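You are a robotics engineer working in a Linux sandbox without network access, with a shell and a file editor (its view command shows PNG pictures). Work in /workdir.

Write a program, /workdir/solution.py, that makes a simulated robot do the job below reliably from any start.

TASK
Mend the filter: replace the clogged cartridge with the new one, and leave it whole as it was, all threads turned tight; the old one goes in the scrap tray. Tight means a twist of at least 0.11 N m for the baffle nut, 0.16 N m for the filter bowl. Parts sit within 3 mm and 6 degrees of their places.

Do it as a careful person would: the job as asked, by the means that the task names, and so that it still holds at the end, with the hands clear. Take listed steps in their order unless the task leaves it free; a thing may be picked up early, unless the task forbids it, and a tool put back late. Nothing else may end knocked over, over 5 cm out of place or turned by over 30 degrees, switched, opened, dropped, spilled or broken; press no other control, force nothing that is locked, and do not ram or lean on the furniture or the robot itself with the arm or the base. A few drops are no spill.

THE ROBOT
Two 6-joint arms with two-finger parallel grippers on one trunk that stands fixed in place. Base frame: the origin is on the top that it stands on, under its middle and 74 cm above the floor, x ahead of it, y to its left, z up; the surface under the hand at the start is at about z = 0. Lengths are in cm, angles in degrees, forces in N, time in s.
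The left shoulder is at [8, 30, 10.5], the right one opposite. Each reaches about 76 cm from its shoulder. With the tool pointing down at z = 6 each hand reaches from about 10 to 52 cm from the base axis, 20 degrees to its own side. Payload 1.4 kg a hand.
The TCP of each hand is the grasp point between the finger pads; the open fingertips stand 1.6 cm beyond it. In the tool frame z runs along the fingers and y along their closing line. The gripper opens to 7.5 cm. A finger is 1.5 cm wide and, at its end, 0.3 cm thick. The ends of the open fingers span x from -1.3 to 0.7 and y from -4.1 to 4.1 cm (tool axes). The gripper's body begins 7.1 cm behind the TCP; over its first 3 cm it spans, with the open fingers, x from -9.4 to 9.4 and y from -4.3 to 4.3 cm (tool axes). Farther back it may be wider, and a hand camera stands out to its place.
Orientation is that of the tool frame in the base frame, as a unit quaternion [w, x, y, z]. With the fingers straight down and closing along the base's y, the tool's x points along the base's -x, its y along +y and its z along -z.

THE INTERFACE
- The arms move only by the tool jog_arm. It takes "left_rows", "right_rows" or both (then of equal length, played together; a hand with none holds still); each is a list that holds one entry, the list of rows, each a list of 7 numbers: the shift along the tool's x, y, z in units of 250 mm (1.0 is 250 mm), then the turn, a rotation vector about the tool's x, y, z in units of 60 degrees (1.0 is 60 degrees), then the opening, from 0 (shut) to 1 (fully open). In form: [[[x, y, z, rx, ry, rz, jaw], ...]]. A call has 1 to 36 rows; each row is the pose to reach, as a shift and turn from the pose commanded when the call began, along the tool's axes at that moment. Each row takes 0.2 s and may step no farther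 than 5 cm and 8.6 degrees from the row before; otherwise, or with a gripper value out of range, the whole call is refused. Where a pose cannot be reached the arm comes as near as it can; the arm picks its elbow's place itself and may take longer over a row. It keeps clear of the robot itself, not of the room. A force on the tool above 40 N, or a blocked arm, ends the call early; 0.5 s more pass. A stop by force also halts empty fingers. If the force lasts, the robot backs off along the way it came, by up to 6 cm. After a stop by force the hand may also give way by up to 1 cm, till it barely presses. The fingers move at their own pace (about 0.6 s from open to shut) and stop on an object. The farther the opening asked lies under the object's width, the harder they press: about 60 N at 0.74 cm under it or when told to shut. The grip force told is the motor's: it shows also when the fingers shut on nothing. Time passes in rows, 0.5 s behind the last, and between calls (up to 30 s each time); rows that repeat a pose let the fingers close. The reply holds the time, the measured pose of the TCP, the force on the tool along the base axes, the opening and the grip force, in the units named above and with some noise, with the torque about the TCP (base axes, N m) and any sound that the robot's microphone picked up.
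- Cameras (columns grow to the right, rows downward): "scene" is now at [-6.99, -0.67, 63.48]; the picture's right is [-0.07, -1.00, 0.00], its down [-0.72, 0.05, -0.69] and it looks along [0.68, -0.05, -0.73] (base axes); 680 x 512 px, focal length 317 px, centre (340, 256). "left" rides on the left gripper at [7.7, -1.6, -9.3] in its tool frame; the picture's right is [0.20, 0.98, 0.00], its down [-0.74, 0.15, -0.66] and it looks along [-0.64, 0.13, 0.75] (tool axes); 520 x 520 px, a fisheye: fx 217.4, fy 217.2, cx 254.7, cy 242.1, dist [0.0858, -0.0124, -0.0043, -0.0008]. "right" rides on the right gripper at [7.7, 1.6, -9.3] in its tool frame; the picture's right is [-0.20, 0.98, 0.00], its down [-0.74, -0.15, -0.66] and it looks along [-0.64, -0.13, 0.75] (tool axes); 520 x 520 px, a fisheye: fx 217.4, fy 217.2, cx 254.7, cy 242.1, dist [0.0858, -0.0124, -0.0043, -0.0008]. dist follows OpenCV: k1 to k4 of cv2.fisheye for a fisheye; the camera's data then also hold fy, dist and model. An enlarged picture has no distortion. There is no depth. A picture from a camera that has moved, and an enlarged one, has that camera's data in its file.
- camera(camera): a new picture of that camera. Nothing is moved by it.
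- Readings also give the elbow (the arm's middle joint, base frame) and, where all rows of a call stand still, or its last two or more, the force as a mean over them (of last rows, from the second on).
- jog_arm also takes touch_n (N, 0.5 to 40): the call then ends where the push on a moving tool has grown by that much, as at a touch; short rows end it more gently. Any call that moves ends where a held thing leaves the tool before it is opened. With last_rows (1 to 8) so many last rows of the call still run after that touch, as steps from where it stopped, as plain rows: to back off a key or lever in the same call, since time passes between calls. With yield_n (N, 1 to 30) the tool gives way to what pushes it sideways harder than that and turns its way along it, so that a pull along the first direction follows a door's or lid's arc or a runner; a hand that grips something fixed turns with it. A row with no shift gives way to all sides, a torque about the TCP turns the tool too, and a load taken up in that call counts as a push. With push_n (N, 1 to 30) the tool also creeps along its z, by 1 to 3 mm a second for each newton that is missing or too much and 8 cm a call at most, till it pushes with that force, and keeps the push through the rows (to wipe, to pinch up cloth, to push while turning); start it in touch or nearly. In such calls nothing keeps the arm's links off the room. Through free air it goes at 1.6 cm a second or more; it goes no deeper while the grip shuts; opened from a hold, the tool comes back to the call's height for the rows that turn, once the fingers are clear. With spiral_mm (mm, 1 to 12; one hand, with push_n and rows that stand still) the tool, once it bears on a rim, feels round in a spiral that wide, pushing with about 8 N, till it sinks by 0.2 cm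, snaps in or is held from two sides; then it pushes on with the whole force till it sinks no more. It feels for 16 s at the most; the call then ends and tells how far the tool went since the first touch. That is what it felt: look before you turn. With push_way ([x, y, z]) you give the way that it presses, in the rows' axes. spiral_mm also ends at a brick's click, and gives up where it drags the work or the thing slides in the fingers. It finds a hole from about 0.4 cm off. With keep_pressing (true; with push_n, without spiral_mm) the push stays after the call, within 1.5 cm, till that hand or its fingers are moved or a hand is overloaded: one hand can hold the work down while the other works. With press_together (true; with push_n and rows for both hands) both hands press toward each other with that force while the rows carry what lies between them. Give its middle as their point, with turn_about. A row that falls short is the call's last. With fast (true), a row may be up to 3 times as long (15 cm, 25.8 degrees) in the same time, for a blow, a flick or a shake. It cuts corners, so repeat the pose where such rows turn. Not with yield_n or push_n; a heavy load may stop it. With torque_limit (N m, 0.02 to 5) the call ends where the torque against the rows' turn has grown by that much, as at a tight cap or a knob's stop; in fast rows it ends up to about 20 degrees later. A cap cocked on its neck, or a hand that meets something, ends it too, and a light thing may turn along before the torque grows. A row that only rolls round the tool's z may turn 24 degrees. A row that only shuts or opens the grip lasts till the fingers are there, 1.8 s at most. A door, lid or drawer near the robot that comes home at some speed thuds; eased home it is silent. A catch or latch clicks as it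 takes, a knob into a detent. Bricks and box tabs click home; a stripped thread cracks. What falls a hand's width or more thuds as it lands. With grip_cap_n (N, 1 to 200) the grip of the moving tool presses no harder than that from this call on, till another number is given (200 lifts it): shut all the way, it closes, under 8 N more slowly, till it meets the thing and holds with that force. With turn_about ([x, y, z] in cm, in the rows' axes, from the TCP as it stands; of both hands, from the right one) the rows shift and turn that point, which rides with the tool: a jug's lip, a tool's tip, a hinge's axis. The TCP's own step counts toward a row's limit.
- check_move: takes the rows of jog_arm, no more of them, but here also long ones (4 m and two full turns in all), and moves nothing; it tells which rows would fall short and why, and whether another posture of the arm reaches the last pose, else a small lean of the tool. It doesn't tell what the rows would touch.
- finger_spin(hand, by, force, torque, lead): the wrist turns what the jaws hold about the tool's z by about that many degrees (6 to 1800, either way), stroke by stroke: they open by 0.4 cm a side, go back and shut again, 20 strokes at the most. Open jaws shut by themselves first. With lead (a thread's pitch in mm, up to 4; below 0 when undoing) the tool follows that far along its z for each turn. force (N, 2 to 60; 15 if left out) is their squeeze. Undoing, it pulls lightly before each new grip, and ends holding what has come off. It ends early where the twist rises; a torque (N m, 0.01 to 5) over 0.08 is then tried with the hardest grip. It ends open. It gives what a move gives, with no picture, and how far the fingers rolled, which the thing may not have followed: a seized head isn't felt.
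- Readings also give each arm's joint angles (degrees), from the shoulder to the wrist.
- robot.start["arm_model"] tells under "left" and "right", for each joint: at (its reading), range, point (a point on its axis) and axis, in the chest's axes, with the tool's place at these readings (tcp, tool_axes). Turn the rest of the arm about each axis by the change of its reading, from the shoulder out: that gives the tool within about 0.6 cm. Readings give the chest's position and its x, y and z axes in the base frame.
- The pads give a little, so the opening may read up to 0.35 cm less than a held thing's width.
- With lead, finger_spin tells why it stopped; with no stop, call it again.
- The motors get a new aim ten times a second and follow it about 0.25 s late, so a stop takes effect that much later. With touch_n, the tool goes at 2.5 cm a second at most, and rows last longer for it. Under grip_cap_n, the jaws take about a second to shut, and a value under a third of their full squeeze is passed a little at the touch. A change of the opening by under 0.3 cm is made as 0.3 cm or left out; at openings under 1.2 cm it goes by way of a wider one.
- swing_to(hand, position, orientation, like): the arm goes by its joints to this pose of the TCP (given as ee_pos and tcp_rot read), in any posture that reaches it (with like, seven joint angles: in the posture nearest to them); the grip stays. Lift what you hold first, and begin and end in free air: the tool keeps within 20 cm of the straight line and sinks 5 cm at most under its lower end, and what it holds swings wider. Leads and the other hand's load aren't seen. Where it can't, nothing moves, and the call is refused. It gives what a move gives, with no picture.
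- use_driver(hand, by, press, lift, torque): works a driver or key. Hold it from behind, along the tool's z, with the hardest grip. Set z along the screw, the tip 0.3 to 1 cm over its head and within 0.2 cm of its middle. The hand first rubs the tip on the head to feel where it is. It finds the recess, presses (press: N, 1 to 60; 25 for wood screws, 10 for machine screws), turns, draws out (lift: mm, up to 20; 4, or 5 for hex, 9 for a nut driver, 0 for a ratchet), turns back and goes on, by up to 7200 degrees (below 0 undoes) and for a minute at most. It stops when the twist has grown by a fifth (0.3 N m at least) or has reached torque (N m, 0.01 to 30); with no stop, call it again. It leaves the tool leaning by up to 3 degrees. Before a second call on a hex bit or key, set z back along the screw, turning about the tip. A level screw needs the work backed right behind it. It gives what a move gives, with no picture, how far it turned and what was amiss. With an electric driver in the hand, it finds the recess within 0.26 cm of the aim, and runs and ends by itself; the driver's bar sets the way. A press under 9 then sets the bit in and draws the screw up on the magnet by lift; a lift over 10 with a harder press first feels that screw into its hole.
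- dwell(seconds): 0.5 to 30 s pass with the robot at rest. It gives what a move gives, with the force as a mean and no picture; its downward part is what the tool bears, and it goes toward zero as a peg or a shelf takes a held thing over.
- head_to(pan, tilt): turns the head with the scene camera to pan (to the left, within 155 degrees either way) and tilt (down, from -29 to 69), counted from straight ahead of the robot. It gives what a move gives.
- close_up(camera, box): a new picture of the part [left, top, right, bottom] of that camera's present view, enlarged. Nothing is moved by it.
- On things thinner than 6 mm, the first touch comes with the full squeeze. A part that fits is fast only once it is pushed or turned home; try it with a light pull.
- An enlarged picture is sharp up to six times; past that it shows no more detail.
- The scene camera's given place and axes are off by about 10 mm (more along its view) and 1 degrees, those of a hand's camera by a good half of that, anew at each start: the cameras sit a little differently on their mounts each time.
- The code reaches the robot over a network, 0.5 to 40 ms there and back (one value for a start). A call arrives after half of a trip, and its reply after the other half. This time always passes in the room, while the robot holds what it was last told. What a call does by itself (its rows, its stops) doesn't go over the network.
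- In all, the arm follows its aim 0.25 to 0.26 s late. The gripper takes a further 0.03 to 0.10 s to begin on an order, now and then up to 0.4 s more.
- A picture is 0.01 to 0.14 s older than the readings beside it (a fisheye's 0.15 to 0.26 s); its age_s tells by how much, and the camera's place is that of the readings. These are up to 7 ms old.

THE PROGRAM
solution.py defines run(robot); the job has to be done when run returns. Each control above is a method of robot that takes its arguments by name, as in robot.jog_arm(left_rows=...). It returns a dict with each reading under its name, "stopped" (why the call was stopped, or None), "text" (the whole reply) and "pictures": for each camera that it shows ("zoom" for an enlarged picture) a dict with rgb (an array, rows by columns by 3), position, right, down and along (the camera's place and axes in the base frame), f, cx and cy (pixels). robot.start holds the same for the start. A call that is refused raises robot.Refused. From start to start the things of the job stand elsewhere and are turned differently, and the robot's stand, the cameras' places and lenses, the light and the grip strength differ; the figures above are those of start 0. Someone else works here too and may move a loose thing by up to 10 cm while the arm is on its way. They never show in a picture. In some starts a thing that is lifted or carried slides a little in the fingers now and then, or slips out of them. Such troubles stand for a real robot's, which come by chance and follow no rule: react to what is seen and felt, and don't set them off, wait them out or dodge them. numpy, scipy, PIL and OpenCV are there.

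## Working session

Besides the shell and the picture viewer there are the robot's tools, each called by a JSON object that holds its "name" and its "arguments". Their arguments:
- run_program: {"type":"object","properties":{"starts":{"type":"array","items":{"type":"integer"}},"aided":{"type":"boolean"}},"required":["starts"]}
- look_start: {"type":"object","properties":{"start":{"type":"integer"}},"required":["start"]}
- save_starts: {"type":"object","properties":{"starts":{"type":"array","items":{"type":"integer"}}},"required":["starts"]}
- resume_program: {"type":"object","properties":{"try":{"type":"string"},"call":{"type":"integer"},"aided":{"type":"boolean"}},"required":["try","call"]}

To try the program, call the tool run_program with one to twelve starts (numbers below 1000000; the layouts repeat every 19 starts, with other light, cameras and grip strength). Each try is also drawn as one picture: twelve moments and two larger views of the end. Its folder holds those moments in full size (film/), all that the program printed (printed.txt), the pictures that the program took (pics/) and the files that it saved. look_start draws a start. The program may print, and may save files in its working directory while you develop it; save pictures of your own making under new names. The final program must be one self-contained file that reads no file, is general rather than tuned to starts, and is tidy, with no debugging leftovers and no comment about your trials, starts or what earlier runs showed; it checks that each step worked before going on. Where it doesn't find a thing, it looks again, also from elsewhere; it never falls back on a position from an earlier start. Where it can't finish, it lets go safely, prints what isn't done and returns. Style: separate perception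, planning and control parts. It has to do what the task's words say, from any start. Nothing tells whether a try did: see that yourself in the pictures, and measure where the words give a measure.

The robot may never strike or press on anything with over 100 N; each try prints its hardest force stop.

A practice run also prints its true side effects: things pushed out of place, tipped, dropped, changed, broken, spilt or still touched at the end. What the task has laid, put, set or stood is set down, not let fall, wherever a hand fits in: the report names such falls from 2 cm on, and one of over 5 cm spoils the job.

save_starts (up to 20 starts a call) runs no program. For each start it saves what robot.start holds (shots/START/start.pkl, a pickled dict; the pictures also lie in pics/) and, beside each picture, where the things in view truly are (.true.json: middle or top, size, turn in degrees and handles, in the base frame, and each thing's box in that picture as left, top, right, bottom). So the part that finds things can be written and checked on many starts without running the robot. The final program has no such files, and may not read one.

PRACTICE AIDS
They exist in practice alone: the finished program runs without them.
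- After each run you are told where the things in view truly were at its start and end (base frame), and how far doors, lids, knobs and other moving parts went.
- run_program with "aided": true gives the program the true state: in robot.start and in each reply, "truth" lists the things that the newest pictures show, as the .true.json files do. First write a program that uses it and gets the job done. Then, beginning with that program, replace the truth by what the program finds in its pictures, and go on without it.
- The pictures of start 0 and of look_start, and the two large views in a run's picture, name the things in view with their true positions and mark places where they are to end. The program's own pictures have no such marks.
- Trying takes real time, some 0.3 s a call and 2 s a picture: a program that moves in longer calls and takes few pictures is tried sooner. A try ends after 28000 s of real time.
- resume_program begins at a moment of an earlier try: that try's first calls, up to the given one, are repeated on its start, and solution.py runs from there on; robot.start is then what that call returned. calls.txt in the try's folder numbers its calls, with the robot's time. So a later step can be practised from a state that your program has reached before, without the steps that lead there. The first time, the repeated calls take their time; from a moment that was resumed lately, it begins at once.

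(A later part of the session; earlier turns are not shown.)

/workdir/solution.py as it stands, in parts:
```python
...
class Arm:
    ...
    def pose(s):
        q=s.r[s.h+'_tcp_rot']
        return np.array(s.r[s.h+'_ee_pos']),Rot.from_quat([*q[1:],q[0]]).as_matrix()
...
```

{"name": "run_program", "arguments": {"starts": [1], "aided": true}}

```text
start 1: the program ran to its end; ended at 55 s after 53 calls; force stops 0; side effects: none; picture: runs/003_start1/film.png
truly, at the start (base frame, cm): cartridge middle [29.5, 12.0, 2.5], turned -21.0 degrees; baffle nut middle [29.0, 4.0, 9.0], turned -90.0 degrees; filter bowl middle [29.0, 4.0, 9.0], turned -90.0 degrees; bowl guard middle [29.0, 4.0, 7.9], turned -90.0 degrees; scrap tray top [33.5, -13.5, 1.2], turned -90.0 degrees; scrap tray middle [33.5, -13.5, 2.2], turned -90.0 degrees; yellow cloth middle [21.6, -43.0, 1.7], its own corners [[31.7, -40.4, 0.8], [29.6, -48.5, 0.1], [16.4, -46.5, 0.1], [16.7, -32.9, 0.1]], 29% lying open; filter leaflet middle [53.1, 6.9, 13.3], turned -87.0 degrees; grey t-shirt middle [25.7, 51.7, 4.4], its own corners (two of the hem, then the upper outer ends) [[26.6, 42.3, 0.4], [23.8, 52.7, 0.2], [38.6, 43.6, 1.2], [19.8, 44.8, 0.1]], the middle of its top edge [29.0, 62.7, 0.4], 12% lying open; filter head middle [29.0, 4.0, 5.2], turned -90.0 degrees; filter service board middle [29.0, 4.0, 1.0], turned -90.0 degrees
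truly, at the end (base frame, cm): cartridge middle [29.5, 12.0, 2.5], turned -21.0 degrees; baffle nut middle [29.0, 4.0, 9.0], turned -90.0 degrees; filter bowl middle [29.0, 4.0, 9.0], turned -90.0 degrees; bowl guard middle [29.0, 4.0, 7.9], turned -90.0 degrees; clogged cartridge middle [29.0, 4.0, 6.6], turned -90.0 degrees; scrap tray top [33.5, -13.5, 1.2], turned -90.0 degrees; filter head middle [29.0, 4.0, 5.2], turned -90.0 degrees; filter service board middle [29.0, 4.0, 1.0], turned -90.0 degrees; scrap tray middle [33.5, -13.5, 2.2], turned -90.0 degrees; yellow cloth middle [21.6, -43.0, 1.7], its own corners [[31.7, -40.4, 0.8], [29.6, -48.5, 0.1], [16.4, -46.5, 0.1], [16.7, -32.9, 0.1]], 29% lying open; filter leaflet middle [53.1, 6.9, 13.3], turned -87.0 degrees; grey t-shirt middle [25.7, 51.7, 4.4], its own corners (two of the hem, then the upper outer ends) [[26.6, 42.3, 0.4], [23.8, 52.7, 0.2], [38.6, 43.6, 1.2], [19.8, 44.8, 0.1]], the middle of its top edge [29.0, 62.7, 0.4], 12% lying open
err [ 0.04 -0.01  0.11] [ 0.  -0.1  0. ] None [-0.4, 0.4, -0.8] [46.8, 18.3, 0.0, 71.6, 83.1, 97.3, 46.4] []
go [29.   4.  16.5] err [ 0.08 -0.01 -0.03] [0.1 0.  0.1] None [1.4, -1.2, 0.7] [43.2, 18.3, 0.0, 73.5, 87.8, 94.1, 83.3] []
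go [29.   4.  16.5] err [ 0.01  0.   -0.06] [0.2 0.1 0.1] None [1.7, -2.1, 0.5] [43.2, 18.2, 0.0, 73.7, 87.7, 94.1, 83.3] []
go [29.   4.  16.5] err [-0.04 -0.02  0.  ] [-0.3  0.   0.2] None [1.5, -1.9, 0.9] [48.4, 12.8, 0.0, 80.5, 71.5, 90.0, 0.7] []
go [29.   4.  16.5] err [0.02 0.   0.1 ] [-0.4 -0.   0. ] None [-0.3, 0.5, -0.5] [48.4, 12.8, 0.0, 80.2, 71.7, 90.0, 0.4] []
go [29.   4.  16.5] err [-0.02  0.04  0.04] [ 0.2 -0.5  0.1] None [-1.0, 1.8, -1.6] [51.2, 19.1, 0.0, 72.0, 83.5, 84.5, -48.4] []
go [29.   4.  16.5] err [ 0.07 -0.04 -0.03] [-0.   0.3 -0.2] None [-2.7, 1.1, -1.6] [50.9, 19.7, 0.0, 71.4, 83.9, 83.7, -49.0] []
go [29.   4.  16.5] err [-0.18  0.   -0.21] [-0.1  0.2  0.3] None [1.2, -0.8, 0.8] [55.6, 19.6, 0.0, 72.8, 87.7, 89.7, -74.1] []
go [29.   4.  16.5] err [ 0.02  0.05 -0.1 ] [-0.1 -0.  -0.1] None [0.1, -0.3, -1.2] [55.5, 19.6, 0.0, 72.6, 87.7, 90.1, -74.6] []
go [29.   4.  16.5] err [-0.02 -0.08  0.23] [ 0.4 -0.  -0.3] None [0.7, -1.4, 0.8] [48.7, 13.6, 0.0, 78.9, 72.9, 90.4, 0.3] []
go [29.   4.  16.5] err [ 0.04  0.07 -0.03] [ 0.2 -0.1  0.1] None [1.5, -2.0, 0.6] [48.4, 13.0, 0.0, 80.2, 71.9, 90.3, 0.4] []
go [29  4 13] err [ 0.06 -0.03  0.08] [-0.3  0.3  0.1] None [1.2, -1.6, 1.2] [48.3, 12.2, 0.0, 89.0, 63.7, 89.8, 0.5] []
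go [29  4 13] err [ 0.01 -0.01  0.05] [-0.1 -0.1 -0.2] None [1.3, -2.0, 0.4] [48.5, 12.1, 0.0, 89.2, 63.6, 90.1, 0.3] []
go [29  4 18] err [ 0.11 -0.11 -0.07] [ 0.1  0.  -0.3] None [-0.3, -0.8, -1.9] [48.6, 9.1, 0.0, 82.2, 68.7, 90.2, 0.3] []
go [24 16 13] err [-0.28  0.02 -0.03] [-0.  -0.   0.4] None [0.7, -2.1, 0.9] [37.6, -19.1, 0.0, 119.1, 60.2, 86.6, -9.3] []
go [24 16 13] err [-0.01  0.06 -0.09] [0.2 0.1 0.1] None [-1.8, 0.3, -0.5] [37.1, -18.5, 0.0, 118.9, 60.2, 86.5, -10.1] []
go [24 16 13] err [-0.02  0.06 -0.04] [-0.   0.1 -0.1] None [0.1, -0.5, -0.3] [37.0, -18.7, 0.0, 118.9, 60.2, 86.2, -10.4] []
go [24 16 13] err [-0.02 -0.03  0.06] [-0.2 -0.1 -0.1] None [-0.2, 0.7, -0.3] [37.1, -18.7, 0.0, 118.7, 60.2, 86.1, -10.3] []
go [24 16 13] err [ 0.12 -0.05  0.07] [-0.  -0.3 -0.1] None [-1.1, 1.0, -0.9] [37.2, -18.5, 0.0, 118.6, 60.0, 86.4, -10.3] []
go [24 16 13] err [ 0.    0.   -0.04] [-0.   0.1  0.1] None [-1.4, -0.2, -0.5] [37.0, -18.5, 0.0, 118.8, 60.1, 86.2, -10.3] []
```

```bash
cd /workdir; head -42 runs/003_start1/printed.txt | cut -c1-220; ls runs/003_start1 runs/003_start1/pics | grep -v json | tr '\n' ' '; cat > dev/mont.py <<'EOF'
import sys
from PIL import Image, ImageDraw
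def mont(fs,out,cols=4,size=None):
    ims=[Image.open(f).convert('RGB') for f in fs]
    if size: ims=[i.resize((size,int(i.height*size/i.width))) for i in ims]
    w=max(i.width for i in ims);h=max(i.height for i in ims)
    W=Image.new('RGB',(w*min(cols,len(ims)),h*((len(ims)+cols-1)//cols)))
    for k,i in enumerate(ims):
        ImageDraw.Draw(i).text((3,3),'/'.join(fs[k].split('/')[-3::2]),fill=(255,255,0))
        W.paste(i,(w*(k%cols),h*(k//cols)))
    W.save(out)
if __name__=='__main__':
    mont(sys.argv[3:],'/workdir/pics/m.png',int(sys.argv[1]),int(sys.argv[2]))
EOF
python3 dev/mont.py 3 0 $(ls runs/003_start1/pics/*left.png | sed -n '3,11p')
```

```text
left hand would fall short: row 1 (row 1: joint 4 at its end (1 is at the shoulder); short by 5.3 cm and 0.0 degrees; no clear posture reaches the last pose from here; it does with the tool turned by [11.0, -11.0, 0.0] d
go [36 28 19] err [-0.14 -0.04 -0.05] [0.1 0.2 0. ] None [1.8, 0.3, 1.2] [4.1, -1.1, 0.0, 90.7, 70.6, 91.4, 3.9] []
t: 1.8
left_ee_pos: [35.86, 27.96, 18.95]
left_tcp_rot: [0.172, 0.0, 0.985, 0.001]
left_ft_force: [1.8, 0.3, 1.2]
left_mean force: [1.98, 0.23, 1.61]
left_torque: [-0.01, 0.06, -0.01]
left_gripper_width: 7.5
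left_finger_force: 0.1
left_joint angles: [4.1, -1.1, 0.0, 90.7, 70.6, 91.4, 3.9]
left_elbow: [7.5, 29.91, 36.9]
right_ee_pos: [39.91, -29.81, 13.09]
right_tcp_rot: [0.003, 0.001, 1.0, 0.001]
right_ft_force: [0.5, -0.4, -0.7]
right_mean force: [-0.35, 0.2, -0.48]
right_torque: [-0.02, -0.03, 0.01]
right_gripper_width: 7.5
right_finger_force: 0.1
right_joint angles: [0.2, 24.9, 0.0, 72.7, 82.1, 89.9, 0.3]
right_elbow: [19.08, -30.01, 34.39]
left joints allow a turn about the tool's z of: [130.0, -120.0]
chest position: [-0.01, -0.01, 10.48]
chest axes: [[1.0, 0.0, 0.0], [0.0, 1.0, 0.0], [0.0, 0.0, 1.0]]
head pan, tilt: [15.9, 44.3]
taken
go [27  8 19] err [0.09 0.02 0.06] [-0.1 -0.3  0.2] None [-1.7, 1.3, -1.0] [46.1, -0.4, 0.0, 89.9, 70.3, 89.5, -1.6] []
go [27  8 19] err [0.04 0.02 0.04] [-0.1 -0.2 -0.1] None [0.1, -0.5, 0.5] [46.2, -0.4, 0.0, 90.0, 70.3, 89.5, -1.8] []
go [29  4 18] err [-0.03  0.01  0.01] [-0.2  0.4 -0.4] None [-1.4, 1.5, -1.8] [48.4, 8.7, 0.0, 82.5, 68.9, 89.7, 0.2] []
go [29  4 18] err [-0.04 -0.01 -0.04] [ 0.3 -0.   0.1] None [-1.4, 1.8, -1.6] [48.7, 8.8, 0.0, 82.5, 68.9, 90.4, 0.6] []
go [29  4 18] err [0.01 0.02 0.05] [-0.  -0.2  0. ] None [-2.4, 1.2, -2.5] [48.5, 16.8, 0.0, 71.6, 79.4, 90.2, 0.5] []
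go [29  4 18] err [0.04 0.04 0.04] [-0.  -0.2  0.1] None [-0.2, 1.2, 0.4] [48.4, 16.8, 0.0, 71.6, 79.4, 90.2, 0.5] []
go [29  4 17] err [-0.09 -0.01 -0.21] [ 0.   0.4 -0.3] None [1.3, -1.3, 1.1] [46.8, 18.3, 0.0, 72.4, 82.6, 97.0, 46.1] []
go [29  4 17] err [ 0.04 -0.01  0.11] [ 0.  -0.1  0. ] None [-0.4, 0.4, -0.8] [46.8, 18.3, 0.0, 71.6, 83.1, 97.3, 46.4] []
go [29.   4.  16.5] err [ 0.08 -0.01 -0.03] [0.1 0.  0.1] None [1.4, -1.2, 0.7] [43.2, 18.3, 0.0, 73.5, 87.8, 94.1, 83.3] []
go [29.   4.  16.5] err [ 0.01  0.   -0.06] [0.2 0.1 0.1] None [1.7, -2.1, 0.5] [43.2, 18.2, 0.0, 73.7, 87.7, 94.1, 83.3] []
go [29.   4.  16.5] err [-0.04 -0.02  0.  ] [-0.3  0.   0.2] None [1.5, -1.9, 0.9] [48.4, 12.8, 0.0, 80.5, 71.5, 90.0, 0.7] []
go [29.   4.  16.5] err [0.02 0.   0.1 ] [-0.4 -0.   0. ] None [-0.3, 0.5, -0.5] [48.4, 12.8, 0.0, 80.2, 71.7, 90.0, 0.4] []
go [29.   4.  16.5] err [-0.02  0.04  0.04] [ 0.2 -0.5  0.1] None [-1.0, 1.8, -1.6] [51.2, 19.1, 0.0, 72.0, 83.5, 84.5, -48.4] []
go [29.   4.  16.5] err [ 0.07 -0.04 -0.03] [-0.   0.3 -0.2] None [-2.7, 1.1, -1.6] [50.9, 19.7, 0.0, 71.4, 83.9, 83.7, -49.0] []
go [29.   4.  16.5] err [-0.18  0.   -0.21] [-0.1  0.2  0.3] None [1.2, -0.8, 0.8] [55.6, 19.6, 0.0, 72.8, 87.7, 89.7, -74.1] []
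go [29.   4.  16.5] err [ 0.02  0.05 -0.1 ] [-0.1 -0.  -0.1] None [0.1, -0.3, -1.2] [55.5, 19.6, 0.0, 72.6, 87.7, 90.1, -74.6] []
runs/003_start1: calls.txt film film.png log.pkl pics printed.txt solution.py  runs/003_start1/pics: 000_left.png 000_right.png 000_scene.png 003_left.png 007_left.png 010_left.png 014_left.png 017_left.png 021_left.png 025_left.png 029_left.png 032_left.png 036_left.png 039_left.png 040_zoom.png 041_scene.png 046_left.png 047_zoom.png 049_left.png 050_zoom.png 052_left.png 053_zoom.png 056_left.png 057_zoom.png 059_left.png 060_zoom.png 061_scene.png 
```

View /workdir/pics/m.png

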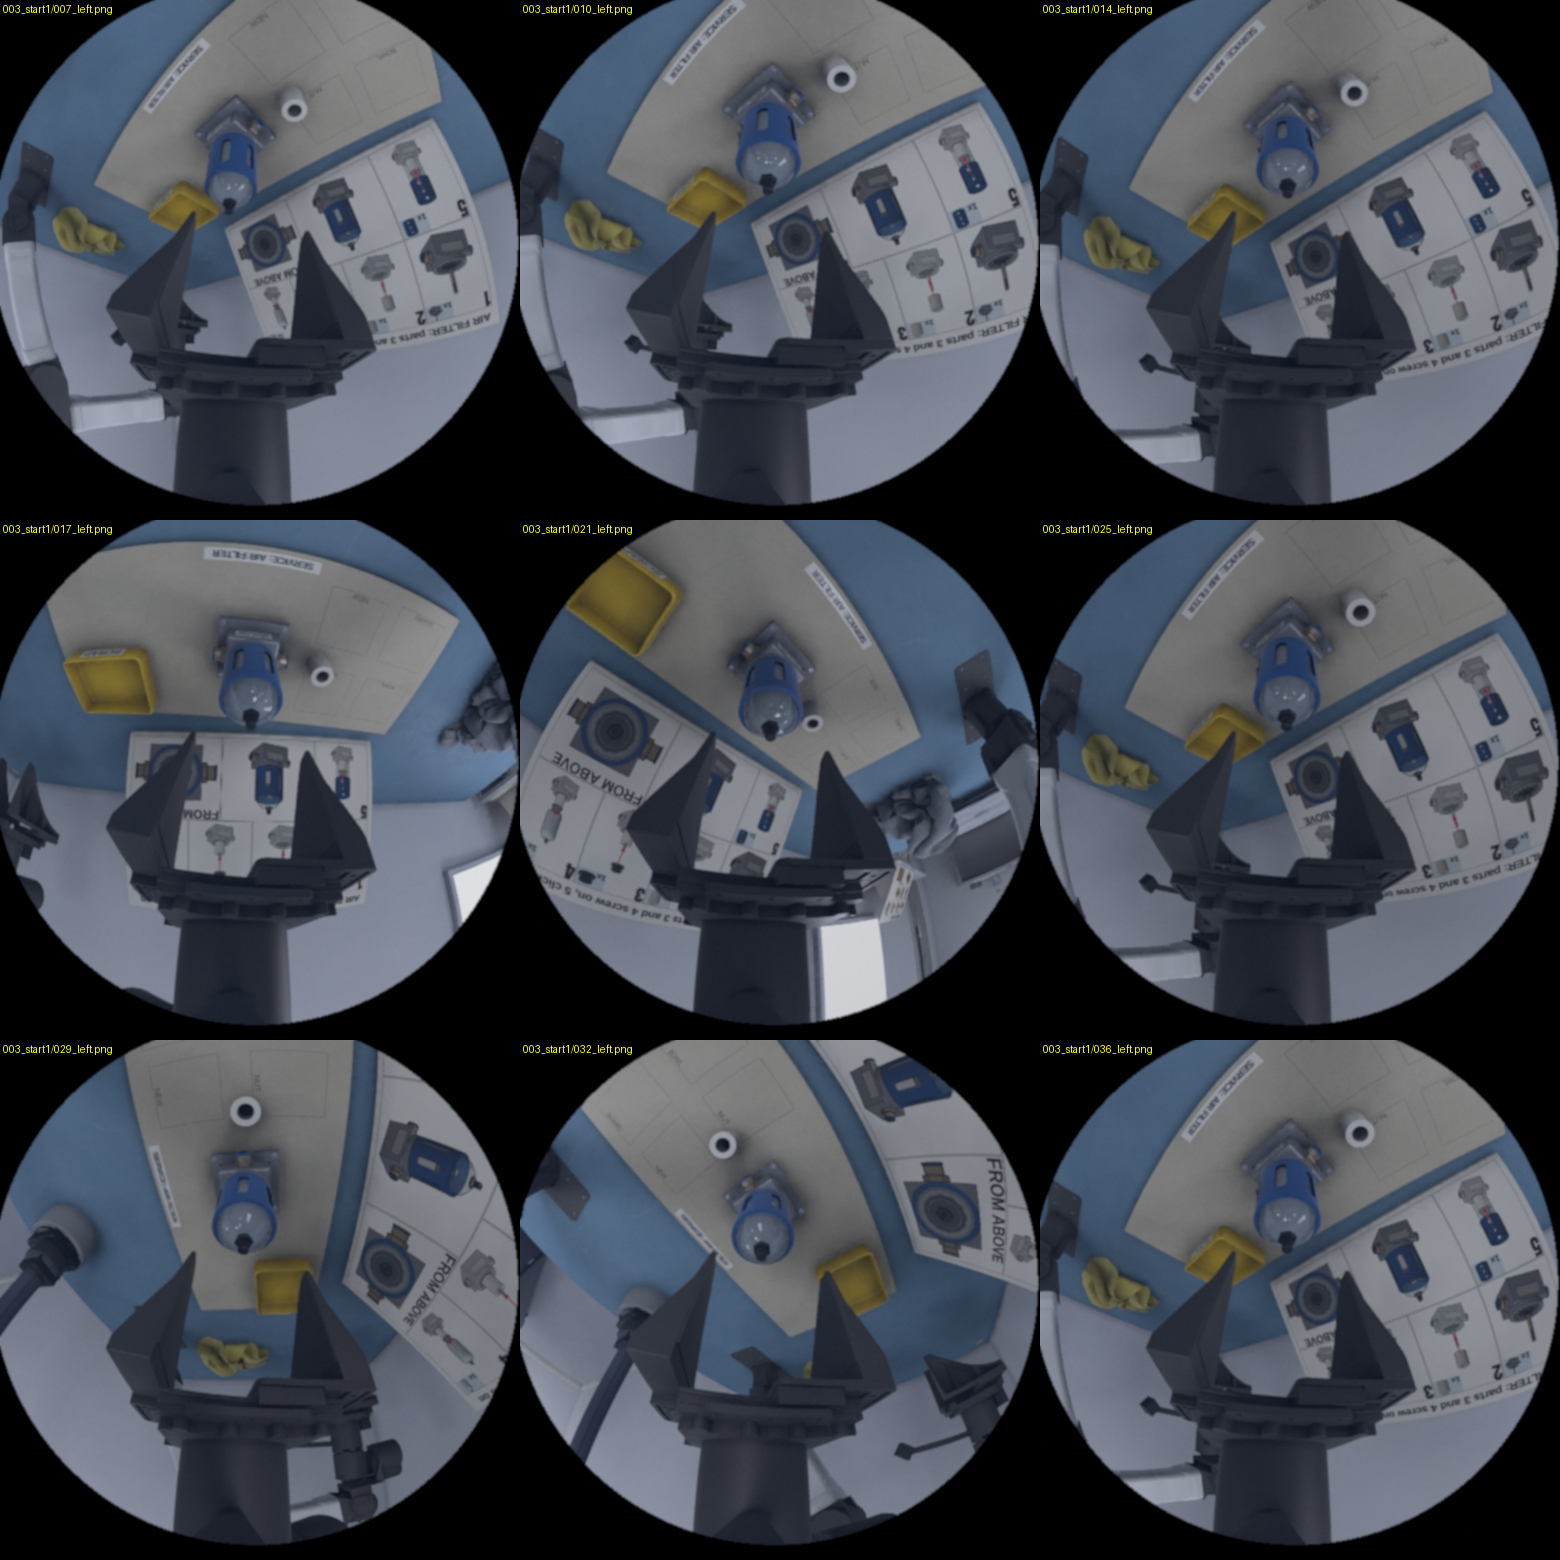

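```bash
cd /workdir; head -1 runs/003_start1/printed.txt; cd runs/003_start1/pics; cat 040_zoom.json; echo; python3 /workdir/dev/mont.py 3 0 039_left.png 040_zoom.png 047_zoom.png 053_zoom.png 060_zoom.png 059_left.png; python3 -c "
from PIL import Image
a=Image.open('041_scene.png').crop((230,130,530,400)).resize((780,702),Image.LANCZOS);b=Image.open('061_scene.png').crop((170,150,470,420)).resize((780,702),Image.LANCZOS)
m=Image.open('/workdir/pics/m.png');W=Image.new('RGB',(1560,1040+702));W.paste(m,(0,0));W.paste(a,(0,1040));W.paste(b,(780,1040));W.save('/workdir/pics/m.png')"
```

```text
left hand would fall short: row 1 (row 1: joint 4 at its end (1 is at the shoulder); short by 5.3 cm and 0.0 degrees; no clear posture reaches the last pose from here; it does with the tool turned by [11.0, -11.0, 0.0] degrees about the base axes)
{"position": [21.23, 10.24, 20.0], "right": [0.6005, 0.7979, -0.0531], "down": [0.4751, -0.3026, 0.8262], "along": [0.6431, -0.5214, -0.5608], "f": 449.9, "cx": 244.0, "cy": 430.3, "age_s": 0.174}
```

View /workdir/pics/m.png

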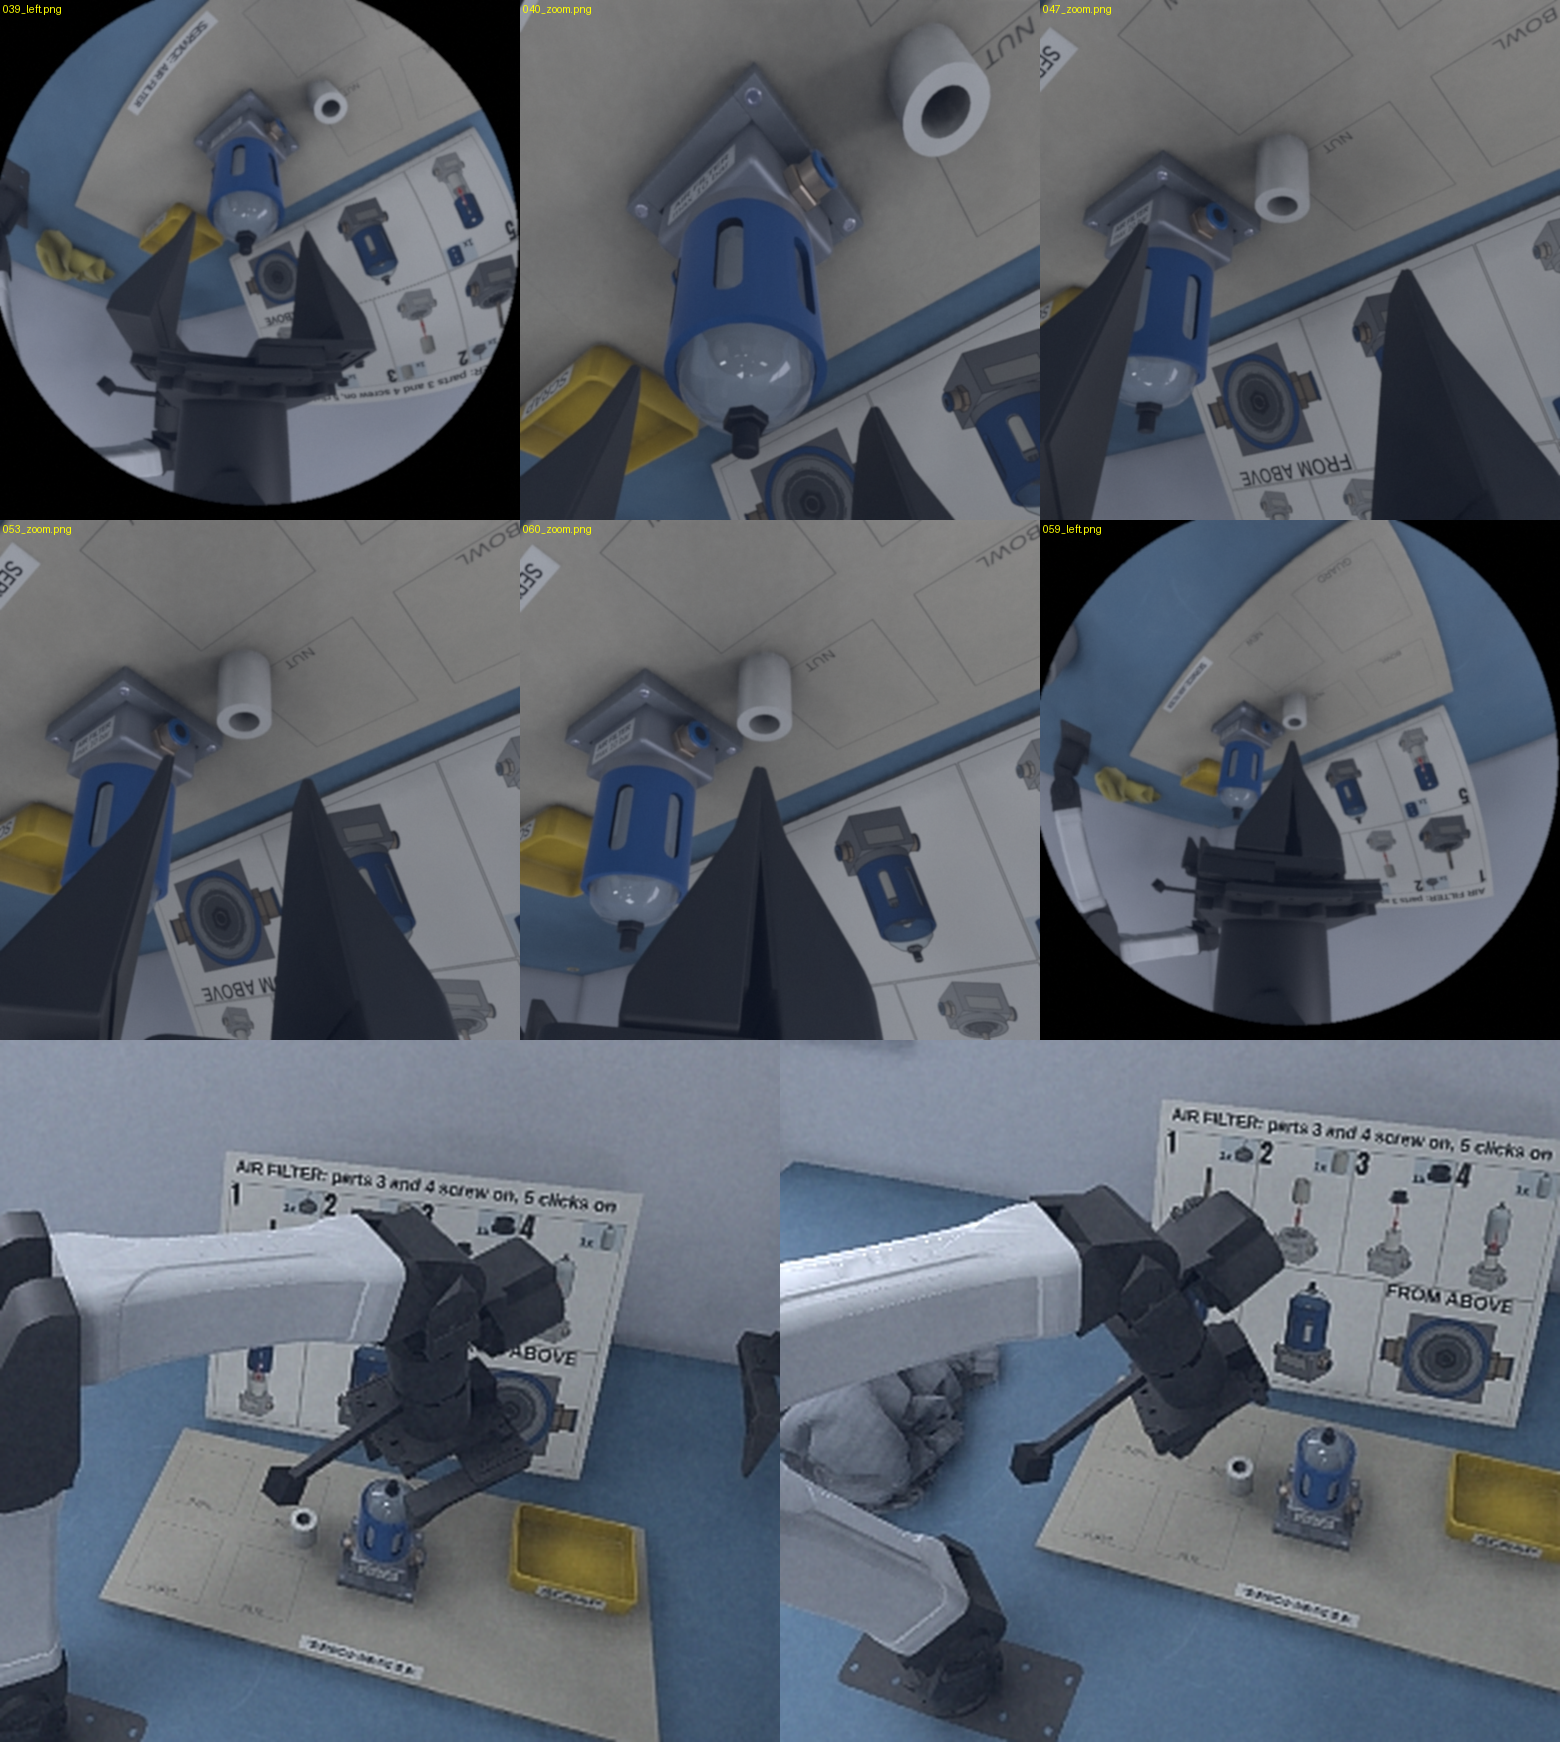

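```bash
cd /workdir/dev; cat > vis.py <<'EOF'
import numpy as np, cv2, pickle, json
from scipy.spatial.transform import Rotation as Rot
from scipy.ndimage import map_coordinates, gaussian_filter
def T(R,p):
    M=np.eye(4);M[:3,:3]=R;M[:3,3]=p;return M
def apply(M,P): return np.asarray(P,float)@M[:3,:3].T+M[:3,3]
def twist(x): return T(Rot.from_rotvec(x[3:]).as_matrix(),x[:3])
def quatT(r,h):
    q=r[h+'_tcp_rot']; return T(Rot.from_quat([*q[1:],q[0]]).as_matrix(),r[h+'_ee_pos'])
class View:
    OFF=0.5
    def __init__(s,p):
        s.rgb=p['rgb'];s.f=p['f'];s.fy=p.get('fy',p['f']);s.c=np.array([p['cx'],p['cy']])-s.OFF;s.dist=p.get('dist')
        s.told=T(Rot.from_matrix(np.array([p['right'],p['down'],p['along']]).T).as_matrix(),p['position']);s.pose=s.told.copy()
    def pix(s,C):
        if s.dist is None: xy=C[...,:2]/np.maximum(C[...,2:],1e-3)
        else:
            r=np.hypot(C[...,0],C[...,1])+1e-9;t=np.arctan2(r,C[...,2]);k=s.dist;tt=np.minimum(t,1.4)**2
            xy=C[...,:2]*(t*(1+tt*(k[0]+tt*(k[1]+tt*(k[2]+tt*k[3]))))/r)[...,None]
        return xy*[s.f,s.fy]+s.c
    def project(s,P,pose=None):
        M=s.pose if pose is None else pose
        return s.pix((np.asarray(P,float)-M[:3,3])@M[:3,:3])
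    def ray_cam(s,uv):
        xy=(np.asarray(uv,float)-s.c)/[s.f,s.fy]
        if s.dist is None: d=np.concatenate([xy,np.ones_like(xy[...,:1])],-1);return d/np.linalg.norm(d,axis=-1,keepdims=True)
        td=np.linalg.norm(xy,axis=-1)+1e-9;k=s.dist;g=np.linspace(0,1.4,500);tt=g*g
        t=np.interp(td,g*(1+tt*(k[0]+tt*(k[1]+tt*(k[2]+tt*k[3])))),g)
        return np.concatenate([xy*(np.sin(t)/td)[...,None],np.cos(t)[...,None]],-1)
    def ray(s,uv): return s.ray_cam(uv)@s.pose[:3,:3].T
    def on_plane(s,uv,z):
        d=s.ray(uv);return s.pose[:3,3]+d*((z-s.pose[2,3])/d[...,2])[...,None]
def load(path):
    p=json.load(open(path[:-4]+'.json'));p['rgb']=cv2.imread(path)[...,::-1].copy();return View(p)
def save(name,rgb): cv2.imwrite('/workdir/pics/'+name,np.ascontiguousarray(rgb[...,::-1]))
EOF
cat > t1.py <<'EOF'
from vis import *
d='../runs/003_start1/pics/'
for a,b in [('039_left','040_zoom'),('046_left','047_zoom'),('059_left','060_zoom')]:
    A=load(d+a+'.png');B=load(d+b+'.png')
    uv=np.stack(np.meshgrid(np.arange(520),np.arange(520)),-1)
    m=A.pix(B.ray_cam(uv)).astype('f')
    W=cv2.remap(A.rgb,m[...,0],m[...,1],cv2.INTER_CUBIC)
    g1=cv2.GaussianBlur(cv2.cvtColor(B.rgb,cv2.COLOR_RGB2GRAY).astype('f'),(0,0),2);g2=cv2.cvtColor(W,cv2.COLOR_RGB2GRAY).astype('f')
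    cc,M=cv2.findTransformECC(g1,g2,np.eye(2,3,dtype='f'),cv2.MOTION_AFFINE)
    print(cc,M@[260,260,1]-260,M.round(4).tolist(),B.f/A.f)
EOF
python3 t1.py
```

```text
0.994361901669815 [-0.24298568  0.05585498] [[0.9988999962806702, -0.0017999999690800905, 0.5073999762535095], [-0.002300000051036477, 0.9966999888420105, 1.5170999765396118]] 2.0694572217111316
0.9952888885163718 [-0.55228646 -0.43137443] [[0.9983999729156494, 0.0006000000284984708, -0.2809000015258789], [-0.002099999925121665, 0.9993000030517578, 0.28690001368522644]] 2.27736890524379
0.9959907854903262 [-0.51922159 -0.35330783] [[0.9987000226974487, -9.999999747378752e-05, -0.16930000483989716], [-0.003000000026077032, 1.000100016593933, 0.3968000113964081]] 2.27736890524379
```

```bash
cd /workdir/dev; cat > board.py <<'EOF'
from vis import *
def rect_edges(c,hx,hy,z,step=0.5,margin=0.4):
    P=[];N=[]
    for n,t,a,b in [((1,0),(0,1),hx,hy),((-1,0),(0,1),hx,hy),((0,1),(1,0),hy,hx),((0,-1),(1,0),hy,hx)]:
        for s in np.arange(-b+margin,b-margin+1e-6,step):
            P.append([c[0]+n[0]*a+t[0]*s,c[1]+n[1]*a+t[1]*s,z]);N.append([*n,0])
    P=np.array(P);N=np.array(N,float);return P,N,np.cross([0,0,1],N)
def feats(v):
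    im=gaussian_filter(v.rgb.astype('f'),(0.8,0.8,0))+4
    v.chroma=np.log(im[...,0]/im[...,2]);v.red=im[...,0];v.ok=cv2.erode((im.max(-1)>22).astype('u1'),np.ones((7,7)))
def samp(img,uv): return map_coordinates(img,[uv[...,1],uv[...,0]],order=1,mode='constant')
def fit_board(v,c,hx=11,hy=25,z=0.8,verbose=False):
    feats(v);P,N,Tn=rect_edges(c,hx,hy,z)
    for it,L in enumerate([30,20,10,6,4,3,3]):
        uv=v.project(P);t=v.project(P+0.01*Tn)-uv;t/=np.linalg.norm(t,axis=1)[:,None]
        n=np.c_[t[:,1],-t[:,0]];n*=np.sign(((v.project(P+0.01*N)-uv)*n).sum(1))[:,None]
        s=np.arange(-L-4,L+4.01,0.5);pts=uv[:,None]+s[None,:,None]*n[:,None]
        ch=samp(v.chroma,pts);ok=samp(v.ok.astype('f'),pts)>0.99;red=samp(v.red,pts)
        k=6;inn=ch[:,:-2*k];out=ch[:,2*k:]
        good=(inn>-0.2)&(inn<0.45)&(out<inn-0.25)&ok[:,:-2*k]&ok[:,2*k:]
        g=-(red[:,k+1:-k+1]-red[:,k-1:-k-1])*good
        i=np.clip(g[:,1:-1].argmax(1)+1,1,g.shape[1]-2);r=np.arange(len(P))
        a,b,cc=g[r,i-1],g[r,i],g[r,i+1];m=(b>5)&(a>0)&(cc>0)&(b>=a)&(b>=cc)
        off=s[k:-k][i]+0.5*0.5*(a-cc)/np.minimum(a-2*b+cc,-1e-6)
        tgt=uv+off[:,None]*n
        for sc in [L/2,L/4,max(L/8,.4)]:
            f=lambda x:((v.project(P[m],v.pose@twist(x))-tgt[m])*n[m]).sum(1)
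            r0=f(np.zeros(6));J=np.array([(f(e*1e-4)-r0)/1e-4 for e in np.eye(6)]).T
            w=1/(1+(r0/sc)**2);H=J.T@(J*w[:,None])+np.diag([1,1,1,100,100,100])
            v.pose=v.pose@twist(-np.linalg.solve(H,J.T@(w*r0)))
    v.dbg=(tgt[m],r0,N[m]);return m.sum(),np.median(abs(r0)),np.sqrt(np.diag(np.linalg.inv(H)))*0.3
if __name__=='__main__':
    log=pickle.load(open('../runs/003_start1/log.pkl','rb'));ims=[]
    for a,r in log:
        if 'left' not in r['pictures']: continue
        v=View(r['pictures']['left']);n,e,sd=fit_board(v,(29,4))
        Th=quatT(a,'left');X=np.linalg.inv(Th)@v.told;Tt=v.pose@np.linalg.inv(X)
        print(n,round(e,2),'dp',(Tt[:3,3]-Th[:3,3]).round(2),'dR',Rot.from_matrix(Tt[:3,:3]@Th[:3,:3].T).as_rotvec(degrees=True).round(2),'sd',sd[:3].round(2),np.degrees(sd[3:]).round(2),a['left_joint angles'])
        im=v.rgb.copy()
        for p,e in zip(*v.dbg[:2]): cv2.circle(im,tuple(map(int,p.round())),1,(0,255,0) if abs(e)<0.6 else (255,0,0),-1)
        ims.append(im)
    save('m.png',np.vstack([np.hstack(ims[0:3]),np.hstack(ims[4:7])]))
EOF
python3 board.py
```

```text
103 0.05 dp [-0.15  0.16 -0.25] dR [ 3.67  1.66 -3.12] sd [0.1  0.28 0.29] [0.55 0.18 0.14] [4.1, -1.1, 0.0, 90.7, 70.6, 91.4, 3.9]
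171 0.06 dp [-0.6   1.09  0.35] dR [ 2.97 -3.46 -3.13] sd [0.04 0.06 0.03] [0.1  0.04 0.04] [46.2, -0.4, 0.0, 90.0, 70.3, 89.5, -1.8]
147 0.06 dp [-0.5  1.2  0.4] dR [ 2.97 -3.19 -3.17] sd [0.12 0.07 0.03] [0.16 0.08 0.11] [48.7, 8.8, 0.0, 82.5, 68.9, 90.4, 0.6]
174 0.07 dp [-0.72  0.88  0.56] dR [ 2.68 -3.42 -3.83] sd [0.06 0.05 0.02] [0.1  0.06 0.06] [48.4, 16.8, 0.0, 71.6, 79.4, 90.2, 0.5]
198 0.06 dp [-1.27  0.02  0.56] dR [ 3.32 -2.19 -4.04] sd [0.05 0.02 0.01] [0.05 0.04 0.04] [46.8, 18.3, 0.0, 71.6, 83.1, 97.3, 46.4]
176 0.07 dp [-1.15 -0.81  0.6 ] dR [ 3.23 -1.63 -4.26] sd [0.09 0.05 0.03] [0.11 0.08 0.09] [43.2, 18.2, 0.0, 73.7, 87.7, 94.1, 83.3]
151 0.05 dp [-0.51  1.17  0.51] dR [ 2.8  -3.17 -3.45] sd [0.12 0.07 0.03] [0.16 0.08 0.11] [48.4, 12.8, 0.0, 80.2, 71.7, 90.0, 0.4]
158 0.07 dp [0.78 0.82 0.79] dR [ 1.64 -2.68 -4.11] sd [0.13 0.05 0.04] [0.05 0.18 0.19] [50.9, 19.7, 0.0, 71.4, 83.9, 83.7, -49.0]
187 0.09 dp [1.34 0.24 1.04] dR [ 1.48 -1.64 -4.22] sd [0.07 0.05 0.03] [0.08 0.1  0.08] [55.5, 19.6, 0.0, 72.6, 87.7, 90.1, -74.6]
152 0.06 dp [-0.59  1.06  0.51] dR [ 2.81 -3.04 -3.74] sd [0.12 0.06 0.03] [0.15 0.08 0.11] [48.4, 13.0, 0.0, 80.2, 71.9, 90.3, 0.4]
143 0.06 dp [-0.45  1.26  0.51] dR [ 2.8  -2.95 -3.48] sd [0.11 0.05 0.04] [0.15 0.08 0.1 ] [48.5, 12.1, 0.0, 89.2, 63.6, 90.1, 0.3]
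227 0.08 dp [-0.49  1.21  0.44] dR [ 2.9  -2.89 -3.42] sd [0.01 0.06 0.01] [0.09 0.02 0.03] [37.1, -18.5, 0.0, 118.9, 60.2, 86.5, -10.1]
224 0.09 dp [-0.5   1.19  0.42] dR [ 2.89 -2.93 -3.42] sd [0.01 0.06 0.01] [0.09 0.02 0.03] [37.0, -18.7, 0.0, 118.9, 60.2, 86.2, -10.4]
224 0.09 dp [-0.46  1.26  0.4 ] dR [ 2.87 -3.   -3.28] sd [0.01 0.06 0.01] [0.09 0.02 0.03] [37.1, -18.7, 0.0, 118.7, 60.2, 86.1, -10.3]
216 0.09 dp [-0.47  1.25  0.42] dR [ 2.9  -2.9  -3.29] sd [0.01 0.06 0.01] [0.1  0.02 0.03] [37.2, -18.5, 0.0, 118.6, 60.0, 86.4, -10.3]
217 0.09 dp [-0.49  1.2   0.42] dR [ 2.89 -2.9  -3.41] sd [0.01 0.06 0.01] [0.1  0.02 0.03] [37.0, -18.5, 0.0, 118.8, 60.1, 86.2, -10.3]
```

```bash
cd /workdir/dev; cat > t2.py <<'EOF'
from vis import *
ims=[]
for s in range(19):
    d=pickle.load(open(f'../shots/{s}/start.pkl','rb'))
    for h in ['left','right']:
        v=View(d['pictures'][h]);X=np.linalg.inv(quatT(d,h))@v.told
        if s<7: print(s,h,X[:3,3].round(2),X[:3,2].round(3),X[:3,0].round(3),v.f,v.fy,v.c,v.dist,d[h+'_gripper_width'])
        if h=='left' and s<12:
            im=cv2.resize(v.rgb[170:410,90:420],None,fx=1.2,fy=1.2)
            for y in (-3.75,3.75):
                p=(v.pix(apply(np.linalg.inv(X),[0,y,1.6]))-[90,170])*1.2;cv2.circle(im,tuple(map(int,p)),2,(255,0,0),-1)
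            ims.append(im)
save('m.png',np.vstack([np.hstack(ims[i:i+4]) for i in (0,4,8)]))
EOF
python3 t2.py
```

```text
0 left [ 7.78 -1.71 -9.39] [-0.643  0.133  0.754] [ 0.201  0.98  -0.002] 217.4 217.2 [254.2 241.6] [ 0.0858 -0.0124 -0.0043 -0.0008] 7.5
0 right [ 7.7   1.64 -9.4 ] [-0.643 -0.134  0.754] [-0.204  0.979  0.   ] 217.4 217.2 [254.2 241.6] [ 0.0858 -0.0124 -0.0043 -0.0008] 7.5
1 left [ 7.74 -1.61 -9.26] [-0.643  0.132  0.754] [0.202 0.979 0.001] 217.4 217.2 [254.2 241.6] [ 0.0858 -0.0124 -0.0043 -0.0008] 7.5
1 right [ 7.71  1.57 -9.39] [-0.642 -0.133  0.755] [-0.203  0.979  0.   ] 217.4 217.2 [254.2 241.6] [ 0.0858 -0.0124 -0.0043 -0.0008] 7.5
2 left [ 7.75 -1.52 -9.39] [-0.642  0.134  0.755] [0.205 0.979 0.001] 217.4 217.2 [254.2 241.6] [ 0.0858 -0.0124 -0.0043 -0.0008] 7.5
2 right [ 7.94  1.64 -9.21] [-0.642 -0.133  0.755] [-0.201  0.979  0.001] 217.4 217.2 [254.2 241.6] [ 0.0858 -0.0124 -0.0043 -0.0008] 7.5
3 left [ 7.84 -1.7  -9.39] [-0.641  0.135  0.755] [ 0.204  0.979 -0.002] 217.4 217.2 [254.2 241.6] [ 0.0858 -0.0124 -0.0043 -0.0008] 7.49
3 right [ 7.69  1.61 -9.43] [-0.642 -0.132  0.755] [-0.203  0.979 -0.001] 217.4 217.2 [254.2 241.6] [ 0.0858 -0.0124 -0.0043 -0.0008] 7.49
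4 left [ 7.68 -1.72 -9.4 ] [-0.645  0.135  0.753] [ 0.204  0.979 -0.001] 217.4 217.2 [254.2 241.6] [ 0.0858 -0.0124 -0.0043 -0.0008] 7.51
4 right [ 7.75  1.63 -9.4 ] [-0.645 -0.132  0.752] [-0.202  0.979 -0.001] 217.4 217.2 [254.2 241.6] [ 0.0858 -0.0124 -0.0043 -0.0008] 7.51
5 left [ 7.67 -1.63 -9.38] [-0.644  0.133  0.754] [ 0.202  0.979 -0.001] 217.4 217.2 [254.2 241.6] [ 0.0858 -0.0124 -0.0043 -0.0008] 7.5
5 right [ 7.8   1.64 -9.34] [-0.644 -0.134  0.753] [-0.203  0.979  0.001] 217.4 217.2 [254.2 241.6] [ 0.0858 -0.0124 -0.0043 -0.0008] 7.5
6 left [ 7.75 -1.66 -9.39] [-0.643  0.133  0.754] [ 0.202  0.979 -0.   ] 217.4 217.2 [254.2 241.6] [ 0.0858 -0.0124 -0.0043 -0.0008] 7.5
6 right [ 7.7   1.61 -9.38] [-0.643 -0.133  0.754] [-0.204  0.979 -0.001] 217.4 217.2 [254.2 241.6] [ 0.0858 -0.0124 -0.0043 -0.0008] 7.5
```

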